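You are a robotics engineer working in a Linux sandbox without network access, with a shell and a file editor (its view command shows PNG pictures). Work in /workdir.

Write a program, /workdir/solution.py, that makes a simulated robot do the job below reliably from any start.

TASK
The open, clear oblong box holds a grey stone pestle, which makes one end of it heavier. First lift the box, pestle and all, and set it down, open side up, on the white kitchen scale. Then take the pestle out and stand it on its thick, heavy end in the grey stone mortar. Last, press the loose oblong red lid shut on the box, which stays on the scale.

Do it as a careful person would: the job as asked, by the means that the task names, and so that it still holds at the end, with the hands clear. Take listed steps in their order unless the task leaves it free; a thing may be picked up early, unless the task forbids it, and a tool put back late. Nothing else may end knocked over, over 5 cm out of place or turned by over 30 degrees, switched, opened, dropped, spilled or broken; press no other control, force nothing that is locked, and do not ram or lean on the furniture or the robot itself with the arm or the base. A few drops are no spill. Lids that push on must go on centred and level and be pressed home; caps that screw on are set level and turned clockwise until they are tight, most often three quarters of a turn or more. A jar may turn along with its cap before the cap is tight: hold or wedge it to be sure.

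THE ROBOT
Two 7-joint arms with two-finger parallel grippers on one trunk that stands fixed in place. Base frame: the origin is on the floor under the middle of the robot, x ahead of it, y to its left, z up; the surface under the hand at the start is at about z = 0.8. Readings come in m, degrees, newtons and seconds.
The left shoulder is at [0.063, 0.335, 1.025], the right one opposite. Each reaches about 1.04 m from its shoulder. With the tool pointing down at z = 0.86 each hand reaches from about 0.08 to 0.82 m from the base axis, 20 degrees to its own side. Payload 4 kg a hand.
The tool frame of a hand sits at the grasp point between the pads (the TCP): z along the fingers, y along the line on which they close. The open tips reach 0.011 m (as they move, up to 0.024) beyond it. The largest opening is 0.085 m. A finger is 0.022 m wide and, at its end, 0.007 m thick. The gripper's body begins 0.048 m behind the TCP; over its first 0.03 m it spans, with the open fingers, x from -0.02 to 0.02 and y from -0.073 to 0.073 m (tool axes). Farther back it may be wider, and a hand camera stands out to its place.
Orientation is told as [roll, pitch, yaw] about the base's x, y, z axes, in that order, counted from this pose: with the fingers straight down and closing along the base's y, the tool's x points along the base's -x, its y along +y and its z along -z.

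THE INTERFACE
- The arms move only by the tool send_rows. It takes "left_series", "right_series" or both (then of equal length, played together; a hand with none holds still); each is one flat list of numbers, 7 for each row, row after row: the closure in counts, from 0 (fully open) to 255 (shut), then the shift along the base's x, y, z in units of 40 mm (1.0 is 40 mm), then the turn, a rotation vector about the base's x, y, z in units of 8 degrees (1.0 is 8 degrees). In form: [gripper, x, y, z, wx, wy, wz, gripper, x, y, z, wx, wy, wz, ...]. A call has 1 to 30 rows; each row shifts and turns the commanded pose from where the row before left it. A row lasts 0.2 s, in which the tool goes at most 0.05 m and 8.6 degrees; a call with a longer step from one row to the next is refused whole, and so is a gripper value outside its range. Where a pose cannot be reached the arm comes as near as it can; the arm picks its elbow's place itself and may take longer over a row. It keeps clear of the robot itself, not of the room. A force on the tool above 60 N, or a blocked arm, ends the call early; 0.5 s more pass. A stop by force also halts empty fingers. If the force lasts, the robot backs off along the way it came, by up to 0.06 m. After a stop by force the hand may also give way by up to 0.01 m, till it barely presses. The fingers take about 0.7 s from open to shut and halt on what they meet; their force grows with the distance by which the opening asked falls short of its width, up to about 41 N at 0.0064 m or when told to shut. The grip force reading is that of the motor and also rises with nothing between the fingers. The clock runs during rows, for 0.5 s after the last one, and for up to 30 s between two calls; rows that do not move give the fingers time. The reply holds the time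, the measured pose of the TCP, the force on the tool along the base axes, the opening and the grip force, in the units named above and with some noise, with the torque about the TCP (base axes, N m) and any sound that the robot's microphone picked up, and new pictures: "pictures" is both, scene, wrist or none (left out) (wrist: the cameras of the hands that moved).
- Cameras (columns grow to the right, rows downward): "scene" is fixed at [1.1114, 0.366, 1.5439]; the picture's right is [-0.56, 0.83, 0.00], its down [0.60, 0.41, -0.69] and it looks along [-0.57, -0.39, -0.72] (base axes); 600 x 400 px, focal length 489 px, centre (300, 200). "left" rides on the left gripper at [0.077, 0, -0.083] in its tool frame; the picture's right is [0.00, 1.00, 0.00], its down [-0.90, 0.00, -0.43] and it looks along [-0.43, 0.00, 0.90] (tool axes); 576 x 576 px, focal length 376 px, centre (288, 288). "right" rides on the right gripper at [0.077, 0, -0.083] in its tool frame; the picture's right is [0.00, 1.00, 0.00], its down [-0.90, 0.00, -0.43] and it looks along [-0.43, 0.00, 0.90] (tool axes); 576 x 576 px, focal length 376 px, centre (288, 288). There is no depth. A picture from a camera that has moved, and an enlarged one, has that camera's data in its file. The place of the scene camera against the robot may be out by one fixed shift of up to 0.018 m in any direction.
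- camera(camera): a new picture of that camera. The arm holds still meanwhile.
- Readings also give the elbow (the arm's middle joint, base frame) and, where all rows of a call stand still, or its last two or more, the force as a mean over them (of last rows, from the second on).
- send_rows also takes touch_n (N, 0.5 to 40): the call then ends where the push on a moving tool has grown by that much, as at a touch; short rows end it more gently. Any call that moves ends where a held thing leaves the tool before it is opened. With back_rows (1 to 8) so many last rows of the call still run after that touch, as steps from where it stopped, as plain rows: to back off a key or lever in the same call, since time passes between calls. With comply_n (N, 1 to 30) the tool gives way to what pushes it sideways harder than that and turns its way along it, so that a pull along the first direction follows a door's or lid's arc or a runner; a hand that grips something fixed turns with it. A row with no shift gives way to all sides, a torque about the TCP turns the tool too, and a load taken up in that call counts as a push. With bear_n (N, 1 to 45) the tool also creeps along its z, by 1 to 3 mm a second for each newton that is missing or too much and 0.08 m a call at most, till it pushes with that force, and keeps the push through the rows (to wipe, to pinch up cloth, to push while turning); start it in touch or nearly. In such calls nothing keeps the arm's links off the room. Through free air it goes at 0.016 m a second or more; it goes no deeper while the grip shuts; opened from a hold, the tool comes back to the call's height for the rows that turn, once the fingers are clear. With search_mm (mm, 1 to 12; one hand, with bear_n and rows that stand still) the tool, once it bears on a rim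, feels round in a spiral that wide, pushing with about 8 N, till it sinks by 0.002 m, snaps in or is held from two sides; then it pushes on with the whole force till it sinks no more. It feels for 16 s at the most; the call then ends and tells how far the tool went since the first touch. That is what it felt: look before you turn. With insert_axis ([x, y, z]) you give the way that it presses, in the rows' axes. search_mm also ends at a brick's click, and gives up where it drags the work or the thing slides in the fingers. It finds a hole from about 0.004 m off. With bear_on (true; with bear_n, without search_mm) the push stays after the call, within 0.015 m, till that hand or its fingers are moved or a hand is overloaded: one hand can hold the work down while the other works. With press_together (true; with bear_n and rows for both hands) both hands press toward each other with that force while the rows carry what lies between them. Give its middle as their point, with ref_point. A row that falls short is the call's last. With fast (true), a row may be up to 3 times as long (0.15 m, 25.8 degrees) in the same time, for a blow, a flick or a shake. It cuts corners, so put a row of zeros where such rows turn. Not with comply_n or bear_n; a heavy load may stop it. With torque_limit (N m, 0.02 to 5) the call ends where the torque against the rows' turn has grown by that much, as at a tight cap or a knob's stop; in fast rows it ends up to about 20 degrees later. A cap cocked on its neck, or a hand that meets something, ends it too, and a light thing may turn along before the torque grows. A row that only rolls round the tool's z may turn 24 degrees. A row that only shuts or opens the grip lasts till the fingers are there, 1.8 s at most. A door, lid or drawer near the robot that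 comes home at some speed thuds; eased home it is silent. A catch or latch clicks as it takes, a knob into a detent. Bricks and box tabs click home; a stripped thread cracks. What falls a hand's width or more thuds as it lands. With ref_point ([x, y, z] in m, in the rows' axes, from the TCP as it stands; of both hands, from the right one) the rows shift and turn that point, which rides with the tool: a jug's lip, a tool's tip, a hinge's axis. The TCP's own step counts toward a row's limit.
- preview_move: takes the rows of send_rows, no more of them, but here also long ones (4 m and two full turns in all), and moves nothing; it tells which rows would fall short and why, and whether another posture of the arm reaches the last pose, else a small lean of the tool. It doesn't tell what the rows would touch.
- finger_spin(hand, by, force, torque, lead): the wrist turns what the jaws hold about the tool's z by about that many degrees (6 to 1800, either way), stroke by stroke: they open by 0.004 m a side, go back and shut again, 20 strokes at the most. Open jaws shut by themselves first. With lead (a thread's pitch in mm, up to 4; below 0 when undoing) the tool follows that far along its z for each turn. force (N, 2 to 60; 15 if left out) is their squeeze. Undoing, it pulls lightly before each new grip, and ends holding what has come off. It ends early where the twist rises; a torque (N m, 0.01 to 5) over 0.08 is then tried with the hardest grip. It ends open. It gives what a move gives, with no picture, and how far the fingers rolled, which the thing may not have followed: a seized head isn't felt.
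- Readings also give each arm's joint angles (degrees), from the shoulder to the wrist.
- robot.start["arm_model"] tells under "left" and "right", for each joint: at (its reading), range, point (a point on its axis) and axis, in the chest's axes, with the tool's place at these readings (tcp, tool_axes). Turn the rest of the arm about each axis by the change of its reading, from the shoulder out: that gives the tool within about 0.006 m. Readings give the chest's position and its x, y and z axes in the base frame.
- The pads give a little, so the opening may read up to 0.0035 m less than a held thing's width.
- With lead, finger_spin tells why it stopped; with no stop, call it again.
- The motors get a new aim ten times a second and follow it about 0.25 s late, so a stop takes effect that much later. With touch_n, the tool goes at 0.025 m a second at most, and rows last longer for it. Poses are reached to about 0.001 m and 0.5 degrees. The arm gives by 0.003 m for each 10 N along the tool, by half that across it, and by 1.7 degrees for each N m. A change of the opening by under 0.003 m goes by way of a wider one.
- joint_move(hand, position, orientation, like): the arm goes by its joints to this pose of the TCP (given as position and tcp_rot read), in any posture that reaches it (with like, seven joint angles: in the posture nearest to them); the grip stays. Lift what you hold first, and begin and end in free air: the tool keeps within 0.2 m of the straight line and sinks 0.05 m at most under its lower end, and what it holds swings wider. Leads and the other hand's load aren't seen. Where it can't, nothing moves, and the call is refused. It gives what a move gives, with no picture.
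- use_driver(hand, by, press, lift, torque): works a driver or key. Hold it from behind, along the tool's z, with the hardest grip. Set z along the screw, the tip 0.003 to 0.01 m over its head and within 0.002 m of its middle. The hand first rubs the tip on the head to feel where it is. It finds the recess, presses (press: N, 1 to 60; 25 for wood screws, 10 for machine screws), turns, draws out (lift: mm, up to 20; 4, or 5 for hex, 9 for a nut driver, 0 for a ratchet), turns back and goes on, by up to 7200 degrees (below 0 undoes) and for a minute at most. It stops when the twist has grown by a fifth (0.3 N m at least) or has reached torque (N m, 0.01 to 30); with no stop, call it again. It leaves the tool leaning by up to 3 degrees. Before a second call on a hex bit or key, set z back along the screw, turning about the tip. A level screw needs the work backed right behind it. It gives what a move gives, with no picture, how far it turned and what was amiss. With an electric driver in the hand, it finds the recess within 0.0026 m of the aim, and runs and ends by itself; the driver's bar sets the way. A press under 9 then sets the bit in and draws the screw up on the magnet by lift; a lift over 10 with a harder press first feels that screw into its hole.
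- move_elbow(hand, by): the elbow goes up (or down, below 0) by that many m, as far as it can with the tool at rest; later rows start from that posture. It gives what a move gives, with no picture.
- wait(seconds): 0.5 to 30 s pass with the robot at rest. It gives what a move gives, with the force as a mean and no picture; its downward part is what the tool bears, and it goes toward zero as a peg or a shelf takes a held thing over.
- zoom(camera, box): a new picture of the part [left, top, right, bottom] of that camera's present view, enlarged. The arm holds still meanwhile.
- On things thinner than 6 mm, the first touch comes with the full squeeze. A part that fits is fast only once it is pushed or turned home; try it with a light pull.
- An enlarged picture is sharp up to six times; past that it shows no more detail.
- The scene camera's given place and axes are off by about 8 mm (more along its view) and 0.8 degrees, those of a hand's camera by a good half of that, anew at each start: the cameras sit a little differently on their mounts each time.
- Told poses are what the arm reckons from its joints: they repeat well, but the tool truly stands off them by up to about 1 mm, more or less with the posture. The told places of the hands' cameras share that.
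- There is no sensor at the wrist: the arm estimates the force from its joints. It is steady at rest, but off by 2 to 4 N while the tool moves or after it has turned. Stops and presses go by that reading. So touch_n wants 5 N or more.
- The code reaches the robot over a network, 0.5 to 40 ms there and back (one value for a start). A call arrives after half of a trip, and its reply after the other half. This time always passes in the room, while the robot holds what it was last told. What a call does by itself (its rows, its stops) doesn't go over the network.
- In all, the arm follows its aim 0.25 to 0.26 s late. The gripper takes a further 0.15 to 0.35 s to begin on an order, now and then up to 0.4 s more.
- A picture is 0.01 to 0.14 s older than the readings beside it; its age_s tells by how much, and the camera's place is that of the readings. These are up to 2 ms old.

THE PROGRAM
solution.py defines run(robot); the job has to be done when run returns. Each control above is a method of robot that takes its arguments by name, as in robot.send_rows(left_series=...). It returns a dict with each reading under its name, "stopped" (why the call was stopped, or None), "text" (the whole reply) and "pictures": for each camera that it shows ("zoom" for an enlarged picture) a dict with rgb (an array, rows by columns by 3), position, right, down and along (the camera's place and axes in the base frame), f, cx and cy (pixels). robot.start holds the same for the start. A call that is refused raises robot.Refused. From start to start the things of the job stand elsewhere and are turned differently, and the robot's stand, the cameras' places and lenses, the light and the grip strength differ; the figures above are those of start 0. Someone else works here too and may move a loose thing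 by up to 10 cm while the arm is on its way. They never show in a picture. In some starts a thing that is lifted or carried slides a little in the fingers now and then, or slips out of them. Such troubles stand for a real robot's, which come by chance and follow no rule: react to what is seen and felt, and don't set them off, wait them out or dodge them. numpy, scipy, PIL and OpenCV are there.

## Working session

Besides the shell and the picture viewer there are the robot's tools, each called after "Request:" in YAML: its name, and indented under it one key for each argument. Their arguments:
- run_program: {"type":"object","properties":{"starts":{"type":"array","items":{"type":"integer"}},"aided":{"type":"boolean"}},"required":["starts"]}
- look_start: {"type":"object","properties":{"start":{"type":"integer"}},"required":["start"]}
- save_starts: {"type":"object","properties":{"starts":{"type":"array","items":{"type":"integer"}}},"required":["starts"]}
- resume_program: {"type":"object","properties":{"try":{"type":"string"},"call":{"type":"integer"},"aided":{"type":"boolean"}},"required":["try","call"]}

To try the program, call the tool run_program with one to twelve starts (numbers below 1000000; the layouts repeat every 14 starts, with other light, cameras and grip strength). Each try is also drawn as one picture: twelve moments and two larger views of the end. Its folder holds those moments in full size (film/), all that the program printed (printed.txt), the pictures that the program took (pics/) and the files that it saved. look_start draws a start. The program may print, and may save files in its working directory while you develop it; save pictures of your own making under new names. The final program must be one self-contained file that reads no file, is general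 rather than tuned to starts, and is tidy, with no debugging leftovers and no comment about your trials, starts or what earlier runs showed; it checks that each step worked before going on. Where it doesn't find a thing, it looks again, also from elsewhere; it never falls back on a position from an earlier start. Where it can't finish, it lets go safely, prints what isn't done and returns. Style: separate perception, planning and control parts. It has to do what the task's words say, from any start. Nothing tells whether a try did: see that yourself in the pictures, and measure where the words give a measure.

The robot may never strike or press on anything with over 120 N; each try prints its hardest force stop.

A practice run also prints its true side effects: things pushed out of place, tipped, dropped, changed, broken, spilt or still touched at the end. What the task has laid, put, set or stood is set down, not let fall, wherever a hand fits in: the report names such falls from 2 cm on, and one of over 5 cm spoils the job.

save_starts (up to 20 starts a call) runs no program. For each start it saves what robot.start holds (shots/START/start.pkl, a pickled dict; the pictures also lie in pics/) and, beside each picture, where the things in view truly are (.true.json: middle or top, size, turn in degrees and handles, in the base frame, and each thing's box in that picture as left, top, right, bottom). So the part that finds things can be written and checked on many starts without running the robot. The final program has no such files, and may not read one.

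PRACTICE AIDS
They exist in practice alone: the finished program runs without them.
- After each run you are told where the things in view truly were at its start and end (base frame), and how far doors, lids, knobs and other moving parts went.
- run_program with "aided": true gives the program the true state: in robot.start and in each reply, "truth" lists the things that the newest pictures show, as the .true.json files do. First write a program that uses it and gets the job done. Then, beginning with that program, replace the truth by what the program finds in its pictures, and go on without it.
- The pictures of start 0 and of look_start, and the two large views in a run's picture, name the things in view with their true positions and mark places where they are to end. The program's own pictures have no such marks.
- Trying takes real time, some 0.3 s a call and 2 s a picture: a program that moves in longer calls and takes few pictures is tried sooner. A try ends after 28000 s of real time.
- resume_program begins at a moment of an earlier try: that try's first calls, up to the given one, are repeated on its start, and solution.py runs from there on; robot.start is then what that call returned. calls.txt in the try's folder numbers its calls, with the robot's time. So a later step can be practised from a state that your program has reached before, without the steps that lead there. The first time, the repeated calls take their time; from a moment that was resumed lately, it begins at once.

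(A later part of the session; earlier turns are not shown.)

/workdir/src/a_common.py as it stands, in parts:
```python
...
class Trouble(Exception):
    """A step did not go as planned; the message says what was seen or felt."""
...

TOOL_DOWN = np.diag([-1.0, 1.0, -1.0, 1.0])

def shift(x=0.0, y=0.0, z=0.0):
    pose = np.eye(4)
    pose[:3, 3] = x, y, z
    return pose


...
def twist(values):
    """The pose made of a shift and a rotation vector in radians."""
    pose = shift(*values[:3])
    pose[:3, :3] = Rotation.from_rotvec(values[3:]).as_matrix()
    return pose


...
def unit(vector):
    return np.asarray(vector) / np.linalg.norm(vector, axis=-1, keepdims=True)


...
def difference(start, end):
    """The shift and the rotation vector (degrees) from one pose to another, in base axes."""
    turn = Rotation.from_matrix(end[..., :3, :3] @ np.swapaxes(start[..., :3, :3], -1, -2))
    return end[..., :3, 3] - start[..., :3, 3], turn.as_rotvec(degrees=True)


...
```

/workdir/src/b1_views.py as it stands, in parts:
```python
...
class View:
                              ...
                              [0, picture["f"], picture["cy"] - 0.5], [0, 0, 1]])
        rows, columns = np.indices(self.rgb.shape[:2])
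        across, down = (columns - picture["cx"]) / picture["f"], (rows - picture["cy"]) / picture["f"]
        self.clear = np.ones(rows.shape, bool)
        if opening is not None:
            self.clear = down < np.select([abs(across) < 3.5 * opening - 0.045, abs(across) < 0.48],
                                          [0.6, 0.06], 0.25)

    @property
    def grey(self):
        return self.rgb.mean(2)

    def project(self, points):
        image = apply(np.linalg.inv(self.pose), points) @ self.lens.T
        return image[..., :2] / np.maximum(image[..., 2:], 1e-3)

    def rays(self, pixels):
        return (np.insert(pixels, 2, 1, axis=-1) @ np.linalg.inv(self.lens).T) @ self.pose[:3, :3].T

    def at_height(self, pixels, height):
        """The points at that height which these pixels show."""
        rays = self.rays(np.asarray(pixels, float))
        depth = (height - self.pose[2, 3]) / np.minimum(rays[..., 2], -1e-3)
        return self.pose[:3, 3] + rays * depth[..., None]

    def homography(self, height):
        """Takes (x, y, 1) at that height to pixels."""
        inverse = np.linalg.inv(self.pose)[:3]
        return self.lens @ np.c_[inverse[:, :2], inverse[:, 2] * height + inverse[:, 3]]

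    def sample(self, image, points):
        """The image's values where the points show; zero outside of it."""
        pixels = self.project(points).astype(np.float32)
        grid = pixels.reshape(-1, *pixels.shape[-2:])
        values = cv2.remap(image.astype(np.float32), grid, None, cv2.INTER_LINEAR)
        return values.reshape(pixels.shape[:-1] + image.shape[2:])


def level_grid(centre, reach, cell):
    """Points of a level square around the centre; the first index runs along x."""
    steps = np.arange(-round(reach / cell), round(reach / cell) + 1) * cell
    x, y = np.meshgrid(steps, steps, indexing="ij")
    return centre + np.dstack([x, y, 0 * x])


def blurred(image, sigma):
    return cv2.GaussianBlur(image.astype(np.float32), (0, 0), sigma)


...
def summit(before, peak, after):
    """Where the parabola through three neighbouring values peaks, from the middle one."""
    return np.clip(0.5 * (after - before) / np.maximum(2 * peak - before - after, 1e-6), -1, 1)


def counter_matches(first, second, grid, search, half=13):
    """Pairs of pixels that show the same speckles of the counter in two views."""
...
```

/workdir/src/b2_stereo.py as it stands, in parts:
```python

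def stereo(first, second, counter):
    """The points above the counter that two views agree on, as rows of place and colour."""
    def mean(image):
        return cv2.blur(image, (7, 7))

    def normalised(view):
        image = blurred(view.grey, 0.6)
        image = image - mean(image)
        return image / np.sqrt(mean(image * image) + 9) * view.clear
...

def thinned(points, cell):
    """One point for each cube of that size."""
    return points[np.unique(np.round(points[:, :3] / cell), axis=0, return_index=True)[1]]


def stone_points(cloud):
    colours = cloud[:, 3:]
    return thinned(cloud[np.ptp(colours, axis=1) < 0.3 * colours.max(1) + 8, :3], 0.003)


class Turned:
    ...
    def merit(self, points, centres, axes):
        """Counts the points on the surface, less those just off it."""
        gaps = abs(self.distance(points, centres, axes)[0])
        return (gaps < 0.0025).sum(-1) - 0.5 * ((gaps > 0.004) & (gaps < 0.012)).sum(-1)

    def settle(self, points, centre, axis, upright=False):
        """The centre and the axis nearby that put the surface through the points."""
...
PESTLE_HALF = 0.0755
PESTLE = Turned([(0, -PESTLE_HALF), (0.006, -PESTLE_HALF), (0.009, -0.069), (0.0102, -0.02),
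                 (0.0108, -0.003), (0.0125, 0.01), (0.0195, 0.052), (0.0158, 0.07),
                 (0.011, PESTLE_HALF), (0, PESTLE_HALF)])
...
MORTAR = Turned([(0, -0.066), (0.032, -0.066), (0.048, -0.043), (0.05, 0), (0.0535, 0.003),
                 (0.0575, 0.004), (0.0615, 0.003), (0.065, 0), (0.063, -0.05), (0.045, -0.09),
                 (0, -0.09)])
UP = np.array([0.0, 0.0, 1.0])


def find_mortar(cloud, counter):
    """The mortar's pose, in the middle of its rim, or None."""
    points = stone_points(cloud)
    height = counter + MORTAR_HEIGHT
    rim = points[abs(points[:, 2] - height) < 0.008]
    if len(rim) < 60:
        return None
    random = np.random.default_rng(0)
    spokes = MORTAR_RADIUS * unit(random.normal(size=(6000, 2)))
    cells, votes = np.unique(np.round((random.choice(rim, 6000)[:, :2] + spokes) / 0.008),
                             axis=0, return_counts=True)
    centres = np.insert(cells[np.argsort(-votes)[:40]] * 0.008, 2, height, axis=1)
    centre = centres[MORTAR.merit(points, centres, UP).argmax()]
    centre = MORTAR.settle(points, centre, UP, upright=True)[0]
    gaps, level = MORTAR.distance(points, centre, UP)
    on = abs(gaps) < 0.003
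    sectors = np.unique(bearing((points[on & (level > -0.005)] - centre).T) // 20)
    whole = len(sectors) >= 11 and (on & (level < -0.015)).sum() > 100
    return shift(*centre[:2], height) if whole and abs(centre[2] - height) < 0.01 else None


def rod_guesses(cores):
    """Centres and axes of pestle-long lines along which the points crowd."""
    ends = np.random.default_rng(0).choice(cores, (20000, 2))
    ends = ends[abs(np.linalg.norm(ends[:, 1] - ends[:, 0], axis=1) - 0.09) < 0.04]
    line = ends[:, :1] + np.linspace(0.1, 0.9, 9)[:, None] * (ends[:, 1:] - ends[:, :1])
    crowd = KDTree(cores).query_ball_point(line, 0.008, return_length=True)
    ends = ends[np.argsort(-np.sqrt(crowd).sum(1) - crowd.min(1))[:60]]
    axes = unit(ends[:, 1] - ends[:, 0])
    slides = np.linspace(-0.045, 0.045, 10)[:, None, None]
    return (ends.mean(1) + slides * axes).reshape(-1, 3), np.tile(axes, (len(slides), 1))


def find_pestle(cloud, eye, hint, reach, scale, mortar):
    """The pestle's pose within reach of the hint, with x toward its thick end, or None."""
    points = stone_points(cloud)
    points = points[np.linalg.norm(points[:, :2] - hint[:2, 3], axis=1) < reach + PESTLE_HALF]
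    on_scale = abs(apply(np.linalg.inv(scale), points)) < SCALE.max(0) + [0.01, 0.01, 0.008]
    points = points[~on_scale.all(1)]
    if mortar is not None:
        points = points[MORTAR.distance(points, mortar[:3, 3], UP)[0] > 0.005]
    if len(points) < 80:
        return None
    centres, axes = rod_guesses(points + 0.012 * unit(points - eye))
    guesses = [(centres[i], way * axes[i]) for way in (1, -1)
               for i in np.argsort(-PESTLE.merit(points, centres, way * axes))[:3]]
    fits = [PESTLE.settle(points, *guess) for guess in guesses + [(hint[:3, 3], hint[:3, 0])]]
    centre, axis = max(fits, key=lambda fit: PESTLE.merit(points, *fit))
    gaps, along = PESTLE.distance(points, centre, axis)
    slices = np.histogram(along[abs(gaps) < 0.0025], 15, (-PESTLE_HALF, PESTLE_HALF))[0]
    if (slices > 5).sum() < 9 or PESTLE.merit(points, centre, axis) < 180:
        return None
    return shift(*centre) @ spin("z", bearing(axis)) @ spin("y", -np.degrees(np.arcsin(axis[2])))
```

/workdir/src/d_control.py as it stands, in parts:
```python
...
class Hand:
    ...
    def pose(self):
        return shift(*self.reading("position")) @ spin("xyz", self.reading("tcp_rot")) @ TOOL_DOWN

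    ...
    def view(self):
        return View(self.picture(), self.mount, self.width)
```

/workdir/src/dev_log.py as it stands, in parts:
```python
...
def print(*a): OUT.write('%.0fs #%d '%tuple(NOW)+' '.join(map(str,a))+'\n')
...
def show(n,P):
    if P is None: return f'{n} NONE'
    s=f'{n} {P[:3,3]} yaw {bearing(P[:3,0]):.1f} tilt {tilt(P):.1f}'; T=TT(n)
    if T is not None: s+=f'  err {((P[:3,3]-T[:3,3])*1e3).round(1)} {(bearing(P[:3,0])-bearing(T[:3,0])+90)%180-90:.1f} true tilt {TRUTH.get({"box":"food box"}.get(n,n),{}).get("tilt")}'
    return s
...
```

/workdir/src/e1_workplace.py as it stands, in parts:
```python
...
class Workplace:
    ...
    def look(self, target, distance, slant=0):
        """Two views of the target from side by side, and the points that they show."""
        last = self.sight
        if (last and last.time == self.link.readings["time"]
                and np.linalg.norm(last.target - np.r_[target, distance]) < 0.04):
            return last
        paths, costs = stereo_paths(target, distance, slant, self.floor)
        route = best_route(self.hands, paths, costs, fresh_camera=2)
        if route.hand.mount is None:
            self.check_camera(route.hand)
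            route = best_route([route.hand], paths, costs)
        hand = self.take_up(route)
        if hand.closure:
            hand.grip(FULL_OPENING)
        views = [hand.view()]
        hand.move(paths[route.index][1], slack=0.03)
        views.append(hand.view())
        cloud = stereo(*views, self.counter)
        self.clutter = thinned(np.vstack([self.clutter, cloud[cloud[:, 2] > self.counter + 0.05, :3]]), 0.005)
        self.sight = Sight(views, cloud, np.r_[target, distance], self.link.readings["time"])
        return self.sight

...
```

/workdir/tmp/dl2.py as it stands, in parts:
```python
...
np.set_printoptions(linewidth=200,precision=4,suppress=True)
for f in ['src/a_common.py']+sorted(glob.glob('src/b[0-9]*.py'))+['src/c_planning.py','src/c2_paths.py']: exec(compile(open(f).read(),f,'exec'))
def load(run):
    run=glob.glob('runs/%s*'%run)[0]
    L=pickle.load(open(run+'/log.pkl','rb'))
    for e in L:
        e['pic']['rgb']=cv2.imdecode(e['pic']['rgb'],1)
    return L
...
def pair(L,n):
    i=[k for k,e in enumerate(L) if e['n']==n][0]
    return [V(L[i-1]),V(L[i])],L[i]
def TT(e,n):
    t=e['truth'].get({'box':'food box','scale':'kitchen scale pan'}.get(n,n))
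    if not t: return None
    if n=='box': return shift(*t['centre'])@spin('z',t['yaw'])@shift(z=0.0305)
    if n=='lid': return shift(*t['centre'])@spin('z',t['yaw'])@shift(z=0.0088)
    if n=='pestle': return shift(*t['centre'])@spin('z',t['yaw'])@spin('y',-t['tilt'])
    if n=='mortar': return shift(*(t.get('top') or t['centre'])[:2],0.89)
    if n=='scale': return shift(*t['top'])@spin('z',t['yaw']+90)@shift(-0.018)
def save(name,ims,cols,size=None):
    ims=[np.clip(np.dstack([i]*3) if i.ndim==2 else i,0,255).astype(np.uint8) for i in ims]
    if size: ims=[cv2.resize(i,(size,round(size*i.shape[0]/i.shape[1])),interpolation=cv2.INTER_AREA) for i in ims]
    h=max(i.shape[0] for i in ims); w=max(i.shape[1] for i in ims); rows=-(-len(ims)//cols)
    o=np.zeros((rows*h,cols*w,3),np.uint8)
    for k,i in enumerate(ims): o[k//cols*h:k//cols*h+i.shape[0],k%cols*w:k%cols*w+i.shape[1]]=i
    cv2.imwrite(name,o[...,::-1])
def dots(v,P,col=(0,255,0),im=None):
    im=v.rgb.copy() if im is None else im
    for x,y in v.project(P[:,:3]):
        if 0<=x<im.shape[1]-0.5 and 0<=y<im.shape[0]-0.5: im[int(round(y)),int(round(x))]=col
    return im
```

View /workdir/tmp/o.png

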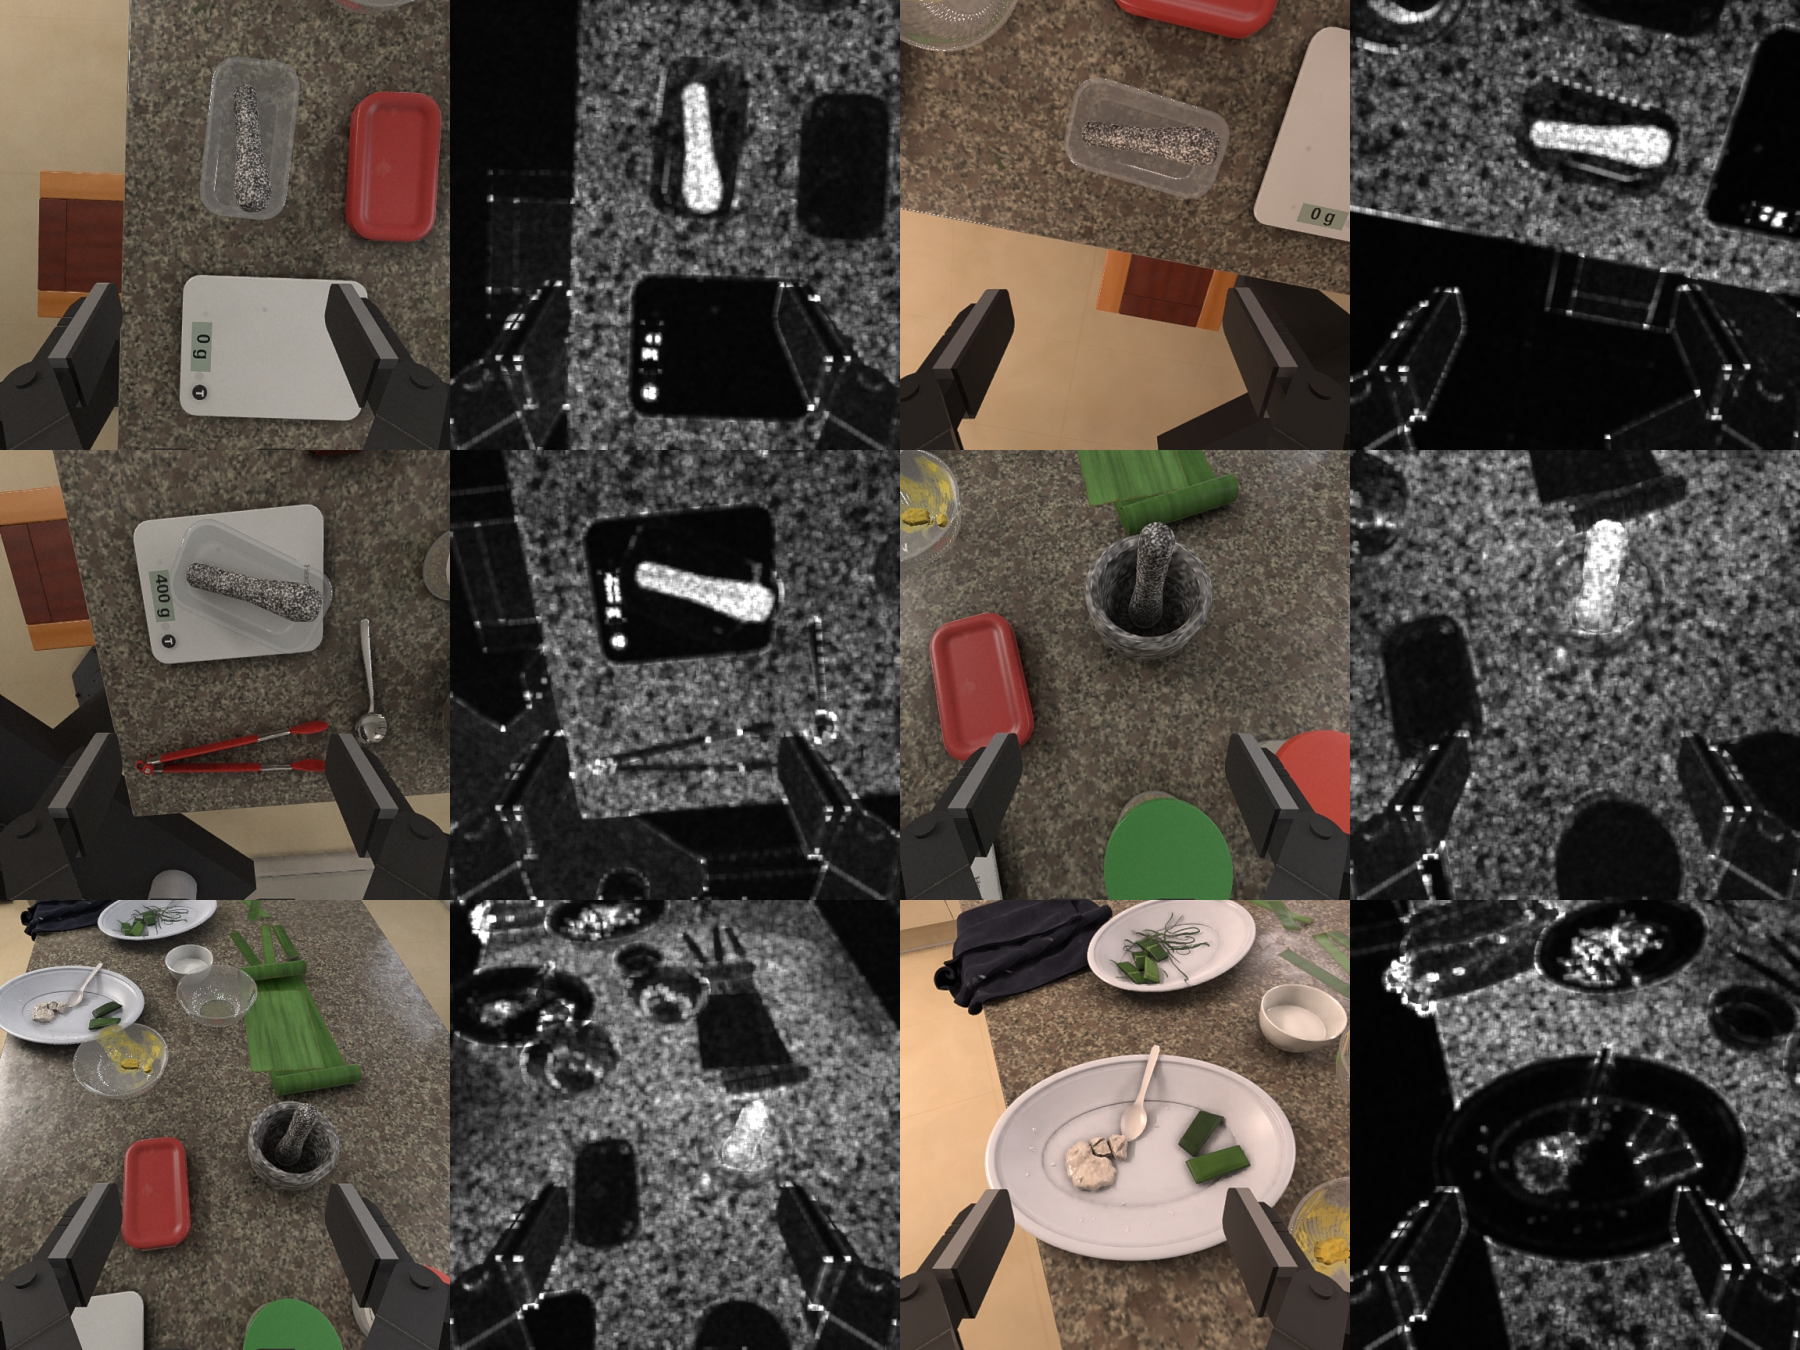

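```bash
cd /workdir && python3 - <<'EOF'
s=open('src/b2_stereo.py').read()
a=s.index('def stereo('); b=s.index('def thinned')
s=s[:a]+'''def sweep(first, second, normal, nearest, farthest):
    """Matches two views on the planes with that normal, within these distances from the first.

    Gives the rows and columns of the pixels that match, and the way from the camera to each point.
    """
    def mean(image):
        return cv2.blur(image, (7, 7))

    def normalised(view):
        image = blurred(view.grey, 0.6)
        image = image - mean(image)
        return image / np.sqrt(mean(image * image) + 9) * view.clear

    baseline = second.pose[:3, 3] - first.pose[:3, 3]
    parallax = first.lens[0, 0] * np.linalg.norm(baseline) * abs(normal @ first.pose[:3, 2])
    count = int(parallax * (1 / nearest - 1 / farthest) / 0.8) + 5
    distances = 1 / np.linspace(1 / farthest, 1 / nearest, count)
    pattern, other = normalised(first), normalised(second)
    power = mean(pattern * pattern) + 0.05
    scores = np.empty((count, *pattern.shape), np.float32)
    for score, distance in zip(scores, distances):
        slide = np.eye(3) + np.outer(baseline, normal) / distance
        warp = np.linalg.inv(slide @ first.to_rays) @ second.to_rays
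        warped = cv2.warpPerspective(other, warp, pattern.shape[::-1])
        score[:] = mean(pattern * warped) / np.sqrt(power * (mean(warped * warped) + 0.05))
    best = scores[1:-1].argmax(0) + 1
    peak = [np.take_along_axis(scores, best[None] + step, 0)[0] for step in (-1, 0, 1)]
    np.put_along_axis(scores, np.clip(best + np.arange(-3, 4)[:, None, None], 0, count - 1), 0, 0)
    sure = first.clear & (peak[1] > np.maximum(0.7, scores.max(0) + 0.1))
    levels = np.where(sure, best, -9).astype(np.int16)
    cv2.filterSpeckles(levels, -9, 40, 1)
    rows, columns = np.nonzero(levels > 0)
    distance = np.interp((best + summit(*peak))[rows, columns], np.arange(count), distances)
    rays = first.rays(np.c_[columns, rows])
    return rows, columns, rays * (distance / np.maximum(-rays @ normal, 1e-3))[:, None]


def stereo(first, second, counter, target):
    """The points above the counter that two views agree on.

    Each row holds a point's place, its colour, and its speckle as a multiple of the counter's.
    """
    eye = first.pose[:3, 3]
    height = eye[2] - counter
    sweeps = [sweep(first, second, UP, max(height - 0.2, 0.1), height + 0.02)]
    back = (eye - target) * [1, 1, 0]
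    if np.linalg.norm(back) > 0.3 * height:
        steep = unit(unit(back) + 0.3 * UP)
        distance = steep @ (eye - target)
        sweeps.append(sweep(first, second, steep, 0.65 * distance, distance + 0.08))
    rows, columns, offsets = (np.concatenate(parts) for parts in zip(*sweeps))
    speckle = np.sqrt(abs(cv2.cornerMinEigenVal(first.grey, 7, 1))) / (blurred(first.grey, 2) + 10)
    speckle = speckle[rows, columns]
    flat = abs(offsets[:, 2] + height) < 0.008
    if flat.sum() < 1000:
        raise Trouble("too little of the counter shows to judge depth")
    points = eye - offsets * height / np.median(offsets[flat, 2])
    cloud = np.c_[points, first.rgb[rows, columns], speckle / np.median(speckle[flat])]
    return cloud[(points[:, 2] > counter + 0.008) & (points[:, 2] < counter + 0.2)]


'''+s[b:]
s=s.replace('''def stone_points(cloud):
    colours = cloud[:, 3:]
    return thinned(cloud[np.ptp(colours, axis=1) < 0.3 * colours.max(1) + 8, :3], 0.003)
''','''def stone_points(cloud, speckle):
    """The grey points that are at least so speckled."""
    colours = cloud[:, 3:6]
    grey = np.ptp(colours, axis=1) < 0.3 * colours.max(1) + 8
    return thinned(cloud[grey & (cloud[:, 6] > speckle), :3], 0.003)
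''')
s=s.replace('''    points = stone_points(cloud)
    height''','''    points = stone_points(cloud, 0.3)
    height''').replace('''    points = stone_points(cloud)
    points = points[np''','''    points = stone_points(cloud, 1.25)
    points = points[np''').replace('UP = np.array([0.0, 0.0, 1.0])\n','')
s=s.replace('''    if (slices > 5).sum() < 9 or''','''    DBG.append(((slices > 5).sum(), PESTLE.merit(points, centre, axis), len(points), centre, axis))
    if (slices > 5).sum() < 9 or''')
open('src/b2_stereo.py','w').write(s)
s=open('src/b1_views.py').read()
a=s.index('    def homography'); b=s.index('    def sample')
s=s[:a]+s[b:]
s=s.replace('''    def project(self''','''    @property
    def to_rays(self):
        """Takes (column, row, 1) to the direction in which that pixel looks."""
        return self.pose[:3, :3] @ np.linalg.inv(self.lens)

    def project(self''').replace("return (np.insert(pixels, 2, 1, axis=-1) @ np.linalg.inv(self.lens).T) @ self.pose[:3, :3].T","return np.insert(pixels, 2, 1, axis=-1) @ self.to_rays.T")
open('src/b1_views.py','w').write(s)
s=open('src/a_common.py').read()
s=s.replace("TOOL_DOWN = ","UP = np.array([0.0, 0.0, 1.0])\nTOOL_DOWN = ",1)
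open('src/a_common.py','w').write(s)
EOF
grep -n homography src/*.py
cat > tmp/w3.py <<'EOF'
exec(open('tmp/dl2.py').read())
DBG=[]
L=load('028'); ims=[]
for n in (34,40,46,76,100,126,138,160,166,172,178,184,192,199,206,212,218,225,232,239,253,267):
    vs,e=pair(L,n); t0=time.time()
    T=TT(e,'pestle'); tgt=vs[0].at_height([288,220],0.87)
    c=stereo(*vs,0.7982,tgt); t1=time.time()-t0
    m=find_mortar(c,0.7982); DBG.clear()
    p=find_pestle(c,vs[0].pose[:3,3],shift(*tgt),0.3,TT(e,'scale'),m)
    print(n,'%.1fs'%t1,len(c),'M',None if m is None else ((m-TT(e,'mortar'))[:3,3]*1e3).round(1),'P',p is not None,DBG and (DBG[0][:3],((DBG[0][3]-T[:3,3])*1e3).round(1),np.degrees(np.arccos(DBG[0][4]@T[:3,0])).round(1)))
    if n in (160,199,184,212): ims+=[dots(vs[0],stone_points(c,0.3)),dots(vs[0],stone_points(c,1.25))]
save('tmp/o.png',ims,4,450)
EOF
python3 tmp/w3.py
```

```text
34 1.7s 30085 M [ 0.9 -1.1 -1.8] P False ((np.int64(1), np.float64(27.0), 84), array([ 141.1, -157.4,  -37.7]), np.float64(170.7))
40 0.5s 13799 M [ 1.7 -3.6 -1.8] P False ((np.int64(4), np.float64(92.0), 228), array([ 1.1, -0.9, -0.1]), np.float64(2.3))
46 0.9s 10647 M None P True ((np.int64(14), np.float64(489.5), 747), array([ 1.9,  1.6, -2.3]), np.float64(168.2))
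76 0.7s 11900 M None P False ((np.int64(12), np.float64(173.5), 445), array([-2. , -0.9, -1.1]), np.float64(1.3))
100 1.1s 13019 M None P True ((np.int64(15), np.float64(509.0), 645), array([-0.8, -0.2, -1.8]), np.float64(1.1))
126 0.6s 18057 M None P True ((np.int64(15), np.float64(734.5), 943), array([-0.4,  0.4, -0.9]), np.float64(0.3))
138 0.9s 17508 M None P True ((np.int64(15), np.float64(719.5), 902), array([ 0.6, -0.2, -1.1]), np.float64(0.2))
160 1.2s 20157 M [ 1.8 -0.2 -1.8] P False ((np.int64(3), np.float64(43.0), 228), array([-129.5,  102.8,  -82.6]), np.float64(75.6))
166 0.9s 18871 M [ 0.7  0.1 -1.8] P False ((np.int64(4), np.float64(71.5), 328), array([-21. , -30. ,   9.4]), np.float64(38.8))
172 1.1s 8400 M [-0.4 -0.2 -1.8] P False ((np.int64(5), np.float64(112.5), 223), array([-2.4,  0.7, -0.7]), np.float64(9.1))
178 0.9s 9270 M None P False ((np.int64(7), np.float64(107.0), 781), array([ 49. , -34.5, -49.8]), np.float64(170.5))
184 1.0s 20466 M [ 1.2 -0.9 -1.8] P False ((np.int64(5), np.float64(53.0), 491), array([ 103. ,  492.7, -100.7]), np.float64(98.7))
192 1.6s 36870 M None P False ((np.int64(8), np.float64(86.5), 931), array([ 360.4,  683.4, -100.3]), np.float64(91.0))
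199 1.2s 27045 M [ 0.9 -0.2 -1.8] P True ((np.int64(13), np.float64(372.0), 576), array([ 0.2, -2.9, -0.7]), np.float64(178.3))
206 1.7s 39447 M None P False ((np.int64(7), np.float64(85.0), 859), array([ 347.7,  680.7, -102. ]), np.float64(89.7))
212 1.4s 41925 M None P False ((np.int64(7), np.float64(98.0), 1202), array([405.5, 690.2, -99.3]), np.float64(90.2))
218 1.6s 31038 M None P False ((np.int64(7), np.float64(110.5), 439), array([ 16. , 557.6, -98.5]), np.float64(92.9))
225 1.2s 19771 M [ 1.7 -0.1 -1.8] P False ((np.int64(3), np.float64(45.0), 201), array([-122.4,   82.8,  -91.9]), np.float64(88.8))
232 1.6s 32149 M None P False ((np.int64(5), np.float64(89.0), 439), array([ 31.9, 576.3, -96.6]), np.float64(94.5))
239 1.2s 17215 M [ 2.1 -0.4 -1.8] P False ((np.int64(4), np.float64(47.0), 176), array([ -3.6,  -9.5, -84.4]), np.float64(175.8))
253 1.2s 25199 M [ 0.7 -0.1 -1.8] P True ((np.int64(12), np.float64(304.0), 481), array([-0.2, -2.8, -0.7]), np.float64(177.9))
267 1.4s 25997 M [ 0.7 -0.1 -1.8] P True ((np.int64(14), np.float64(350.5), 537), array([ 0.1, -2.8, -0.7]), np.float64(178.1))
```

```bash
cd /workdir && cat > tmp/w4.py <<'EOF'
exec(open('tmp/dl2.py').read())
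L=load('028'); ims=[]
for n in (22,28,34,40,46,52,76,82,100,126,138,160,166,172,199,225,239,253,267):
    vs,e=pair(L,n); t0=time.time()
    tgt=vs[0].at_height([288,220],0.7982); a,b=vs
    ia,ib=counter_matches(a,b,level_grid(tgt,0.28,0.001),8)
    g=b.project(a.at_height(ia,0.7982))-ib
    i=[k for k,x in enumerate(L) if x['n']==n][0]
    print(n,e['side'],len(g),np.median(g,0).round(2),np.median(abs(g-np.median(g,0)),0).round(2),L[i-1]['pic'].get('age_s'),e['pic'].get('age_s'),'%.1fs'%(time.time()-t0), (np.linalg.inv(a.pose)@b.pose)[:3,3], difference(a.pose,b.pose)[1].round(2))
EOF
python3 tmp/w4.py
```

```text
22 right 205 [0.4  0.65] [0.33 0.21] 0.035 0.017 0.3s [ 0.0534 -0.0004 -0.0001] [ 0.   -0.02 -0.01]
28 right 628 [0.27 0.36] [0.05 0.03] 0.025 0.016 0.5s [ 0.0798 -0.0003  0.0002] [0.08 0.06 0.11]
34 right 478 [0.28 0.16] [0.23 0.1 ] 0.023 0.014 0.4s [ 0.0537 -0.0003 -0.0003] [ 0.   -0.03 -0.  ]
40 right 628 [0.27 0.61] [0.15 0.09] 0.035 0.036 0.5s [ 0.0796 -0.0003 -0.0002] [ 0.01 -0.03 -0.01]
46 right 251 [ 0.11 -0.13] [0.03 0.04] 0.035 0.026 0.3s [0.0537 0.0006 0.0002] [0.06 0.1  0.09]
52 right 192 [0.4  0.24] [0.22 0.18] 0.022 0.047 0.3s [ 0.0537  0.0001 -0.0008] [ 0.01 -0.01 -0.  ]
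76 left 304 [ 0.27 -0.8 ] [0.22 0.16] 0.046 0.038 0.3s [0.0535 0.0001 0.0002] [ 0.04 -0.01  0.01]
82 left 171 [ 0.39 -0.92] [0.15 0.13] 0.049 0.03 0.3s [0.0536 0.     0.0003] [0.04 0.01 0.  ]
100 left 294 [-0.16 -0.55] [0.19 0.22] 0.025 0.016 0.3s [0.0542 0.0006 0.0007] [-0.01  0.01 -0.01]
126 right 379 [0.1  0.28] [0.16 0.11] 0.042 0.023 0.4s [ 0.0535 -0.0002 -0.0002] [-0.01 -0.01  0.02]
138 right 327 [0.69 0.27] [0.17 0.12] 0.035 0.039 0.3s [ 0.0533 -0.0004  0.0001] [-0.   -0.01 -0.03]
160 right 468 [0.22 0.49] [0.14 0.03] 0.022 0.027 0.4s [ 0.0532 -0.0007  0.0001] [ 0.   -0.01 -0.01]
166 right 766 [0.18 0.42] [0.1  0.03] 0.043 0.018 0.6s [ 0.0809  0.0001 -0.0005] [ 0.02 -0.03  0.02]
172 right 803 [-0.02  0.3 ] [0.07 0.04] 0.022 0.044 0.5s [ 0.079  -0.0007 -0.0006] [-0.15 -0.15  0.28]
199 right 488 [0.31 0.1 ] [0.15 0.05] 0.041 0.039 0.4s [ 0.0529 -0.0006 -0.0002] [0.   0.   0.01]
225 right 484 [0.31 0.52] [0.2  0.06] 0.041 0.046 0.5s [ 0.0536 -0.0002 -0.0003] [0.01 0.01 0.02]
239 right 479 [0.3  0.61] [0.15 0.04] 0.015 0.03 0.4s [ 0.0536 -0.0001 -0.0001] [ 0.02 -0.02 -0.  ]
253 right 484 [0.12 0.14] [0.11 0.04] 0.032 0.036 0.4s [ 0.0535  0.0003 -0.0002] [-0.01 -0.01 -0.02]
267 right 480 [0.45 0.08] [0.16 0.05] 0.018 0.017 0.5s [ 0.0538  0.0006 -0.0013] [0.   0.   0.01]
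```

```bash
cd /workdir && python3 - <<'EOF'
s=open('src/b1_views.py').read()
s+='''

def align(first, second, spot):
    """Corrects the second view's pose a little, till both agree on the counter round the spot.

    Gives the pixels of the first view where they do.
    """
    in_first, in_second = counter_matches(first, second, level_grid(spot, 0.28, 0.001), 6)
    if len(in_first) < 15:
        raise Trouble("too little of the counter shows to judge depth")
    points, told = first.at_height(in_first, spot[2]), second.pose
    spread = np.array([0.0002] * 3 + [0.0003] * 3)

    def misfit(values):
        second.pose = told @ twist(values)
        return np.r_[np.arcsinh((second.project(points) - in_second).ravel() / 0.3), values / spread]

    misfit(least_squares(misfit, np.zeros(6), x_scale=spread).x)
    return in_first
'''
open('src/b1_views.py','w').write(s)
s=open('src/b2_stereo.py').read()
a=s.index("    eye = first.pose[:3, 3]\n    height = eye[2] - counter"); b=s.index('def thinned')
s=s[:a]+'''    on_counter = align(first, second, np.r_[target[:2], counter])
    eye = first.pose[:3, 3]
    height, back = eye[2] - counter, (eye - target) * [1, 1, 0]
    sweeps = [sweep(first, second, UP, max(height - 0.2, 0.1), height + 0.01)]
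    if np.linalg.norm(back) > 0.35 * height:
        steep = unit(unit(back) + 0.3 * UP)
        distance = steep @ (eye - target)
        sweeps.append(sweep(first, second, steep, 0.65 * distance, distance + 0.08))
    rows, columns, points = (np.concatenate(parts) for parts in zip(*sweeps))
    speckle = np.sqrt(abs(cv2.cornerMinEigenVal(first.grey, 7, 1))) / (blurred(first.grey, 2) + 10)
    speckle /= np.median(ndimage.map_coordinates(speckle, on_counter.T[::-1], order=0))
    cloud = np.c_[points, first.rgb[rows, columns], speckle[rows, columns]]
    return cloud[(points[:, 2] > counter + 0.008) & (points[:, 2] < counter + 0.2)]


'''+s[b:]
s=s.replace("Gives the rows and columns of the pixels that match, and the way from the camera to each point.","Gives the rows and the columns of the pixels that match, and the points that they show.")
s=s.replace("    return rows, columns, rays * (distance / np.maximum(-rays @ normal, 1e-3))[:, None]","    depth = distance / np.maximum(-rays @ normal, 1e-3)\n    return rows, columns, first.pose[:3, 3] + rays * depth[:, None]")
open('src/b2_stereo.py','w').write(s)
EOF
python3 tmp/w3.py
```

```text
34 1.9s 30435 M [ 0.8 -0.5 -1.8] P False []
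40 0.9s 20981 M [ 0.3 -1.5 -1.8] P True ((np.int64(15), np.float64(528.0), 667), array([ 0.3, -0.1, -1.3]), np.float64(1.2))
46 1.2s 10603 M None P True ((np.int64(15), np.float64(708.0), 755), array([ 0.3, -0.1, -1.1]), np.float64(0.7))
76 1.0s 15262 M None P True ((np.int64(15), np.float64(749.0), 996), array([-0.4, -0. , -1.9]), np.float64(0.6))
100 1.3s 15972 M None P True ((np.int64(15), np.float64(727.5), 905), array([-0.2, -0.2, -1.9]), np.float64(0.4))
126 1.1s 19656 M None P True ((np.int64(15), np.float64(780.0), 1031), array([-0.4,  0.1, -1.3]), np.float64(0.3))
138 1.0s 19890 M None P True ((np.int64(15), np.float64(810.0), 1037), array([ 0.1, -0. , -1.4]), np.float64(0.4))
160 1.1s 14148 M [ 0.4  0.2 -1.8] P False ((np.int64(7), np.float64(138.5), 242), array([-1.8, -1.7, -1.3]), np.float64(176.3))
166 1.4s 19572 M [-0.3  0.1 -1.8] P False ((np.int64(2), np.float64(108.0), 259), array([ 6. , -2.3, -1.7]), np.float64(2.3))
172 1.7s 9870 M [ 0.4 -0.  -1.8] P False ((np.int64(6), np.float64(67.5), 213), array([-10. , -29.7, -55.3]), np.float64(145.2))
178 1.4s 10248 M None P True ((np.int64(13), np.float64(335.5), 929), array([ 0.9, -2.3, 10.6]), np.float64(178.1))
184 1.6s 23399 M [-0.1  0.  -1.8] P False ((np.int64(5), np.float64(61.5), 459), array([  -6.9,  481.9, -101.1]), np.float64(91.0))
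192 1.9s 43361 M None P False ((np.int64(9), np.float64(103.5), 899), array([337.6, 716.4, -99.5]), np.float64(91.3))
199 1.3s 14623 M [ 1.   0.3 -1.8] P True ((np.int64(11), np.float64(225.5), 327), array([ 0.7, -3. , -1.1]), np.float64(178.7))
206 1.9s 45450 M None P False ((np.int64(8), np.float64(78.0), 770), array([ 343. ,  720.8, -100. ]), np.float64(93.7))
212 2.0s 44484 M None P False ((np.int64(8), np.float64(97.0), 970), array([ 350.6,  721.9, -101.4]), np.float64(96.7))
218 1.4s 19954 M None P False ((np.int64(4), np.float64(53.5), 327), array([ 25.1, 596.3, -96. ]), np.float64(98.3))
225 1.1s 14424 M [ 0.7  0.4 -1.8] P False ((np.int64(8), np.float64(129.0), 252), array([-0.5, -2.3, 65.8]), np.float64(3.6))
232 1.5s 21129 M None P False ((np.int64(5), np.float64(61.5), 392), array([ 302.8,  638.8, -103.1]), np.float64(90.1))
239 0.9s 13930 M [ 0.5  0.3 -1.8] P False ((np.int64(9), np.float64(140.5), 229), array([ 0.3, -3. , -1.5]), np.float64(178.9))
253 1.0s 14280 M [ 0.5  0.4 -1.8] P False ((np.int64(9), np.float64(177.5), 286), array([ 0.2, -2.3, -1.2]), np.float64(177.7))
267 0.8s 14346 M [ 0.8  0.2 -1.8] P False ((np.int64(11), np.float64(173.5), 264), array([-0.4, -2. , -1.1]), np.float64(177.0))
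```

```bash
cd /workdir && sed -i 's/tgt=vs\[0\].at_height(\[288,220\],0.87)/tgt=vs[0].at_height([310,175],0.89)/' tmp/w3.py && sed -i 's/> 0.35 \* height/> 0.3 * height/' src/b2_stereo.py && python3 tmp/w3.py
```

```text
34 1.8s 32994 M [ 0.7 -0.4 -1.8] P False []
40 0.9s 21016 M [ 0.2 -1.5 -1.8] P True ((np.int64(15), np.float64(528.0), 636), array([ 0.3, -0.1, -1.3]), np.float64(1.2))
46 0.9s 10634 M None P True ((np.int64(14), np.float64(491.0), 749), array([ 5.2,  5.8, -4.6]), np.float64(168.7))
76 0.6s 15283 M None P True ((np.int64(15), np.float64(758.5), 973), array([-0.4, -0.1, -1.9]), np.float64(0.6))
100 0.8s 15910 M None P True ((np.int64(14), np.float64(554.5), 900), array([ 3.2,  4.6, -4.7]), np.float64(168.6))
126 0.6s 19653 M None P True ((np.int64(15), np.float64(778.0), 1030), array([-0.4,  0.1, -1.4]), np.float64(0.3))
138 0.8s 19946 M None P True ((np.int64(15), np.float64(803.5), 1045), array([ 0.1, -0.3, -1.3]), np.float64(0.4))
160 1.1s 25774 M [ 0.2 -0.  -1.8] P True ((np.int64(11), np.float64(217.0), 480), array([ 0.7, -2.5, 40.3]), np.float64(7.9))
166 0.9s 20471 M [-0.2  0.  -1.8] P False ((np.int64(4), np.float64(135.0), 230), array([ 8.6, -7.7, -1.2]), np.float64(6.1))
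172 1.0s 9279 M [ 0.4 -0.  -1.8] P False ((np.int64(2), np.float64(78.0), 110), array([-21.1,   7.7,   3.2]), np.float64(27.6))
178 1.0s 10704 M None P True ((np.int64(13), np.float64(348.0), 964), array([ 0.9, -2.3,  8.6]), np.float64(177.8))
184 0.9s 25576 M [-0.  -0.  -1.8] P False ((np.int64(4), np.float64(78.5), 470), array([  31.7,  505. , -100.2]), np.float64(93.1))
192 1.4s 43628 M None P False ((np.int64(11), np.float64(104.0), 912), array([337.8, 716.5, -99.9]), np.float64(91.4))
199 1.0s 26588 M [ 0.8  0.1 -1.8] P True ((np.int64(13), np.float64(360.5), 505), array([ 0.2, -2.7, -0.9]), np.float64(178.2))
206 1.3s 45237 M None P False ((np.int64(8), np.float64(84.0), 782), array([363.1, 697.6, -97.3]), np.float64(89.6))
212 1.4s 44472 M None P False ((np.int64(9), np.float64(87.0), 1109), array([ 426.5,  701.8, -100.7]), np.float64(92.9))
218 1.4s 33942 M None P False ((np.int64(3), np.float64(69.0), 369), array([ 47.7, 594.2, -92.2]), np.float64(98.7))
225 1.4s 26333 M [ 0.6  0.3 -1.8] P True ((np.int64(14), np.float64(367.5), 499), array([ 0.2, -2.3,  0.8]), np.float64(177.8))
232 1.5s 35008 M None P False ((np.int64(5), np.float64(63.5), 446), array([ 303.5,  639.1, -103.2]), np.float64(90.1))
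239 1.1s 25221 M [ 0.4  0.1 -1.8] P True ((np.int64(11), np.float64(233.5), 456), array([ 0.6, -2.4, 34.3]), np.float64(8.7))
253 1.2s 25912 M [ 0.5  0.4 -1.8] P True ((np.int64(13), np.float64(338.5), 486), array([-0.3, -2.2, -1. ]), np.float64(177.5))
267 1.3s 25733 M [ 0.6  0.2 -1.8] P True ((np.int64(14), np.float64(353.5), 478), array([-0.1, -2.2, -1. ]), np.float64(177.1))
```

View /workdir/tmp/o.png

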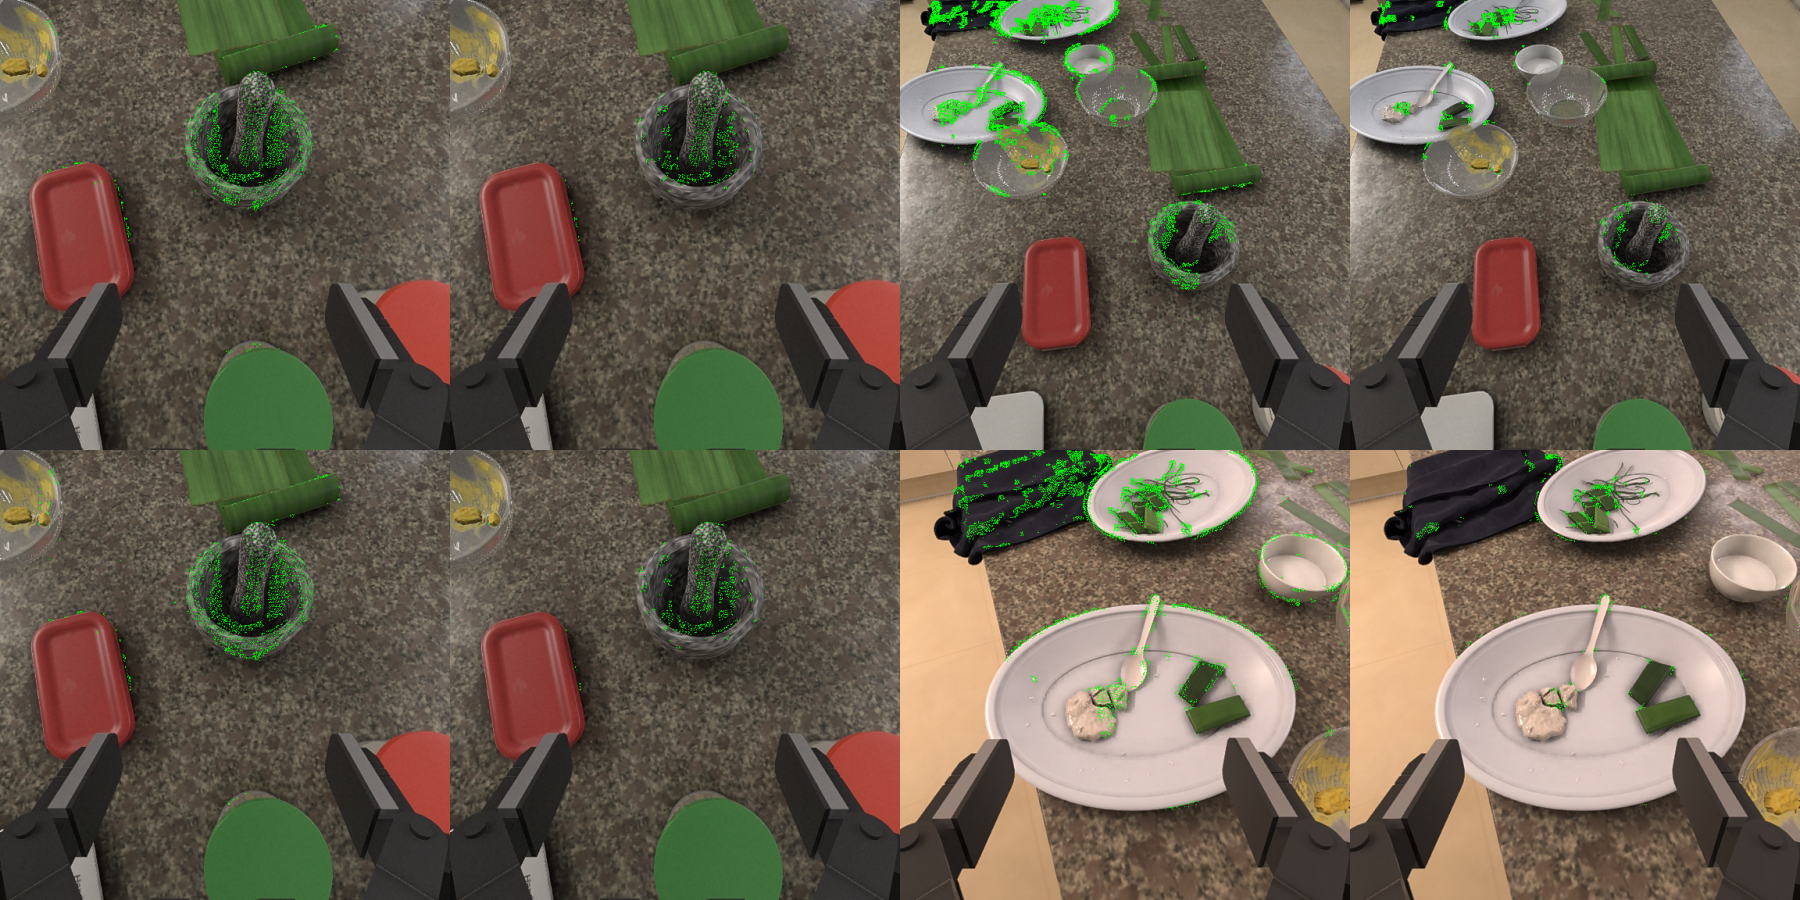

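```bash
cd /workdir && python3 - <<'EOF'
s=open('src/b2_stereo.py').read()
a=s.index("def rod_guesses"); b=s.index('    gaps, along = PESTLE.distance(points, centre, axis)')
s=s[:a]+'''def rod_guesses(cores):
    """Centres and axes of a few lines, about as long as the pestle, along which points crowd."""
    ends = np.random.default_rng(0).choice(cores, (20000, 2))
    ends = ends[abs(np.linalg.norm(ends[:, 1] - ends[:, 0], axis=1) - 0.09) < 0.04]
    line = ends[:, :1] + np.linspace(0.1, 0.9, 9)[:, None] * (ends[:, 1:] - ends[:, :1])
    crowd = KDTree(cores).query_ball_point(line, 0.008, return_length=True)
    ends = ends[np.argsort(-np.sqrt(crowd).sum(1) - crowd.min(1))[:40:10]]
    return list(zip(ends.mean(1), unit(ends[:, 1] - ends[:, 0])))


def find_pestle(cloud, eye, hint, reach, mortar):
    """The pestle's pose within reach of the hint, with x toward its thick end, or None."""
    def best_fit(lines, slides):
        fits = [PESTLE.settle(points, centre + slide * axis, way * axis)
                for centre, axis in lines for slide in slides for way in (1, -1)]
        return max(fits, key=lambda fit: PESTLE.merit(points, *fit))

    points = stone_points(cloud, 1.25)
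    points = points[np.linalg.norm(points[:, :2] - hint[:2, 3], axis=1) < reach + PESTLE_HALF]
    if mortar is not None:
        points = points[MORTAR.distance(points, mortar[:3, 3], UP)[0] > 0.005]
    if len(points) < 150:
        return None
    lines = rod_guesses(points + 0.012 * unit(points - eye)) + [(hint[:3, 3], hint[:3, 0])]
    centre, axis = best_fit([best_fit(lines, [0])], np.linspace(-0.045, 0.045, 7))
'''+s[b:]
open('src/b2_stereo.py','w').write(s)
EOF
sed -i "s/0.3,TT(e,'scale'),m)/0.3,m); t1=time.time()-t0/" tmp/w3.py; python3 tmp/w3.py
```

```text
34 2.0s 32994 M [ 0.7 -0.4 -1.8] P False []
40 1.9s 21016 M [ 0.2 -1.5 -1.8] P True ((np.int64(14), np.float64(529.0), 701), array([ 0.3, -0. , -1.3]), np.float64(1.1))
46 2.4s 10634 M None P True ((np.int64(15), np.float64(708.5), 862), array([ 0.3, -0.1, -1.1]), np.float64(0.6))
76 2.8s 15283 M None P True ((np.int64(15), np.float64(758.5), 1168), array([-0.4, -0.1, -1.9]), np.float64(0.6))
100 3.4s 15910 M None P True ((np.int64(15), np.float64(731.0), 1030), array([-0.3, -0.5, -1.8]), np.float64(0.4))
126 3.0s 19653 M None P True ((np.int64(15), np.float64(778.0), 1362), array([-0.5,  0.3, -1.4]), np.float64(0.4))
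138 3.1s 19946 M None P True ((np.int64(15), np.float64(804.5), 1407), array([-0. ,  0. , -1.5]), np.float64(0.4))
160 2.7s 25774 M [ 0.2 -0.  -1.8] P True ((np.int64(14), np.float64(340.5), 480), array([-0.6, -2.1, -1.2]), np.float64(177.1))
166 2.3s 20471 M [-0.2  0.  -1.8] P False ((np.int64(2), np.float64(115.0), 230), array([ 38.6, -50.1,  54.9]), np.float64(85.3))
172 1.6s 9279 M [ 0.4 -0.  -1.8] P False []
178 2.6s 10704 M None P True ((np.int64(13), np.float64(348.0), 964), array([ 0.9, -2.3,  8.6]), np.float64(177.8))
184 2.6s 25576 M [-0.  -0.  -1.8] P False ((np.int64(4), np.float64(82.5), 470), array([   4.7,  493.3, -101.5]), np.float64(98.2))
192 3.1s 43628 M None P False ((np.int64(11), np.float64(106.5), 912), array([ 342. ,  721. , -100.3]), np.float64(92.4))
199 3.5s 26588 M [ 0.8  0.1 -1.8] P True ((np.int64(13), np.float64(360.5), 505), array([ 0.2, -2.7, -0.9]), np.float64(178.2))
206 3.3s 45237 M None P False ((np.int64(9), np.float64(88.5), 782), array([ 375.2,  698.2, -100.3]), np.float64(95.6))
212 3.0s 44472 M None P False ((np.int64(8), np.float64(106.5), 1109), array([ 440.7,  700.8, -102.6]), np.float64(88.9))
218 2.9s 33942 M None P False ((np.int64(5), np.float64(43.0), 369), array([280.7, 700. , -74.8]), np.float64(60.9))
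225 3.3s 26333 M [ 0.6  0.3 -1.8] P True ((np.int64(14), np.float64(368.5), 499), array([ 0.2, -2.3,  0.8]), np.float64(177.8))
232 3.0s 35008 M None P False ((np.int64(4), np.float64(63.0), 446), array([308.8, 661.6, -83.8]), np.float64(118.5))
239 3.1s 25221 M [ 0.4  0.1 -1.8] P True ((np.int64(14), np.float64(342.0), 456), array([-0.2, -2.8, -1.4]), np.float64(178.2))
253 3.1s 25912 M [ 0.5  0.4 -1.8] P True ((np.int64(13), np.float64(338.5), 486), array([-0.3, -2.2, -1. ]), np.float64(177.5))
267 2.5s 25733 M [ 0.6  0.2 -1.8] P True ((np.int64(14), np.float64(353.5), 478), array([-0.1, -2.2, -1. ]), np.float64(177.1))
```

```bash
cd /workdir && sed -i '/DBG.append/d' src/b2_stereo.py && python3 - <<'EOF'
s=open('src/e1_workplace.py').read()
s=s.replace("cloud = stereo(*views, self.counter)","cloud = stereo(*views, self.counter, target)")
s=s.replace('''hint, reach,
                           self.things["scale"], find_mortar(sight.cloud, self.counter))''','''hint, reach,
                           find_mortar(sight.cloud, self.counter))''')
open('src/e1_workplace.py','w').write(s)
EOF
sed -n '66,74p;86,94p' runs/028_start200/calls.txt | cut -c1-400; ls runs/028_start200
```

```text
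66 105.3 s send_rows
67 106.3 s wait
68 106.3 s camera
69 114.9 s joint_move
70 116.3 s send_rows
71 123.0 s joint_move
72 124.0 s wait
73 124.0 s camera
74 125.0 s send_rows
86 143.4 s camera
87 146.1 s send_rows
88 147.4 s send_rows
89 150.8 s send_rows
90 151.9 s send_rows
91 153.4 s send_rows
92 154.5 s send_rows
93 156.5 s send_rows
94 158.5 s joint_move
calls.txt
film
film.png
log.pkl
out.txt
pics
printed.txt
solution.py
```

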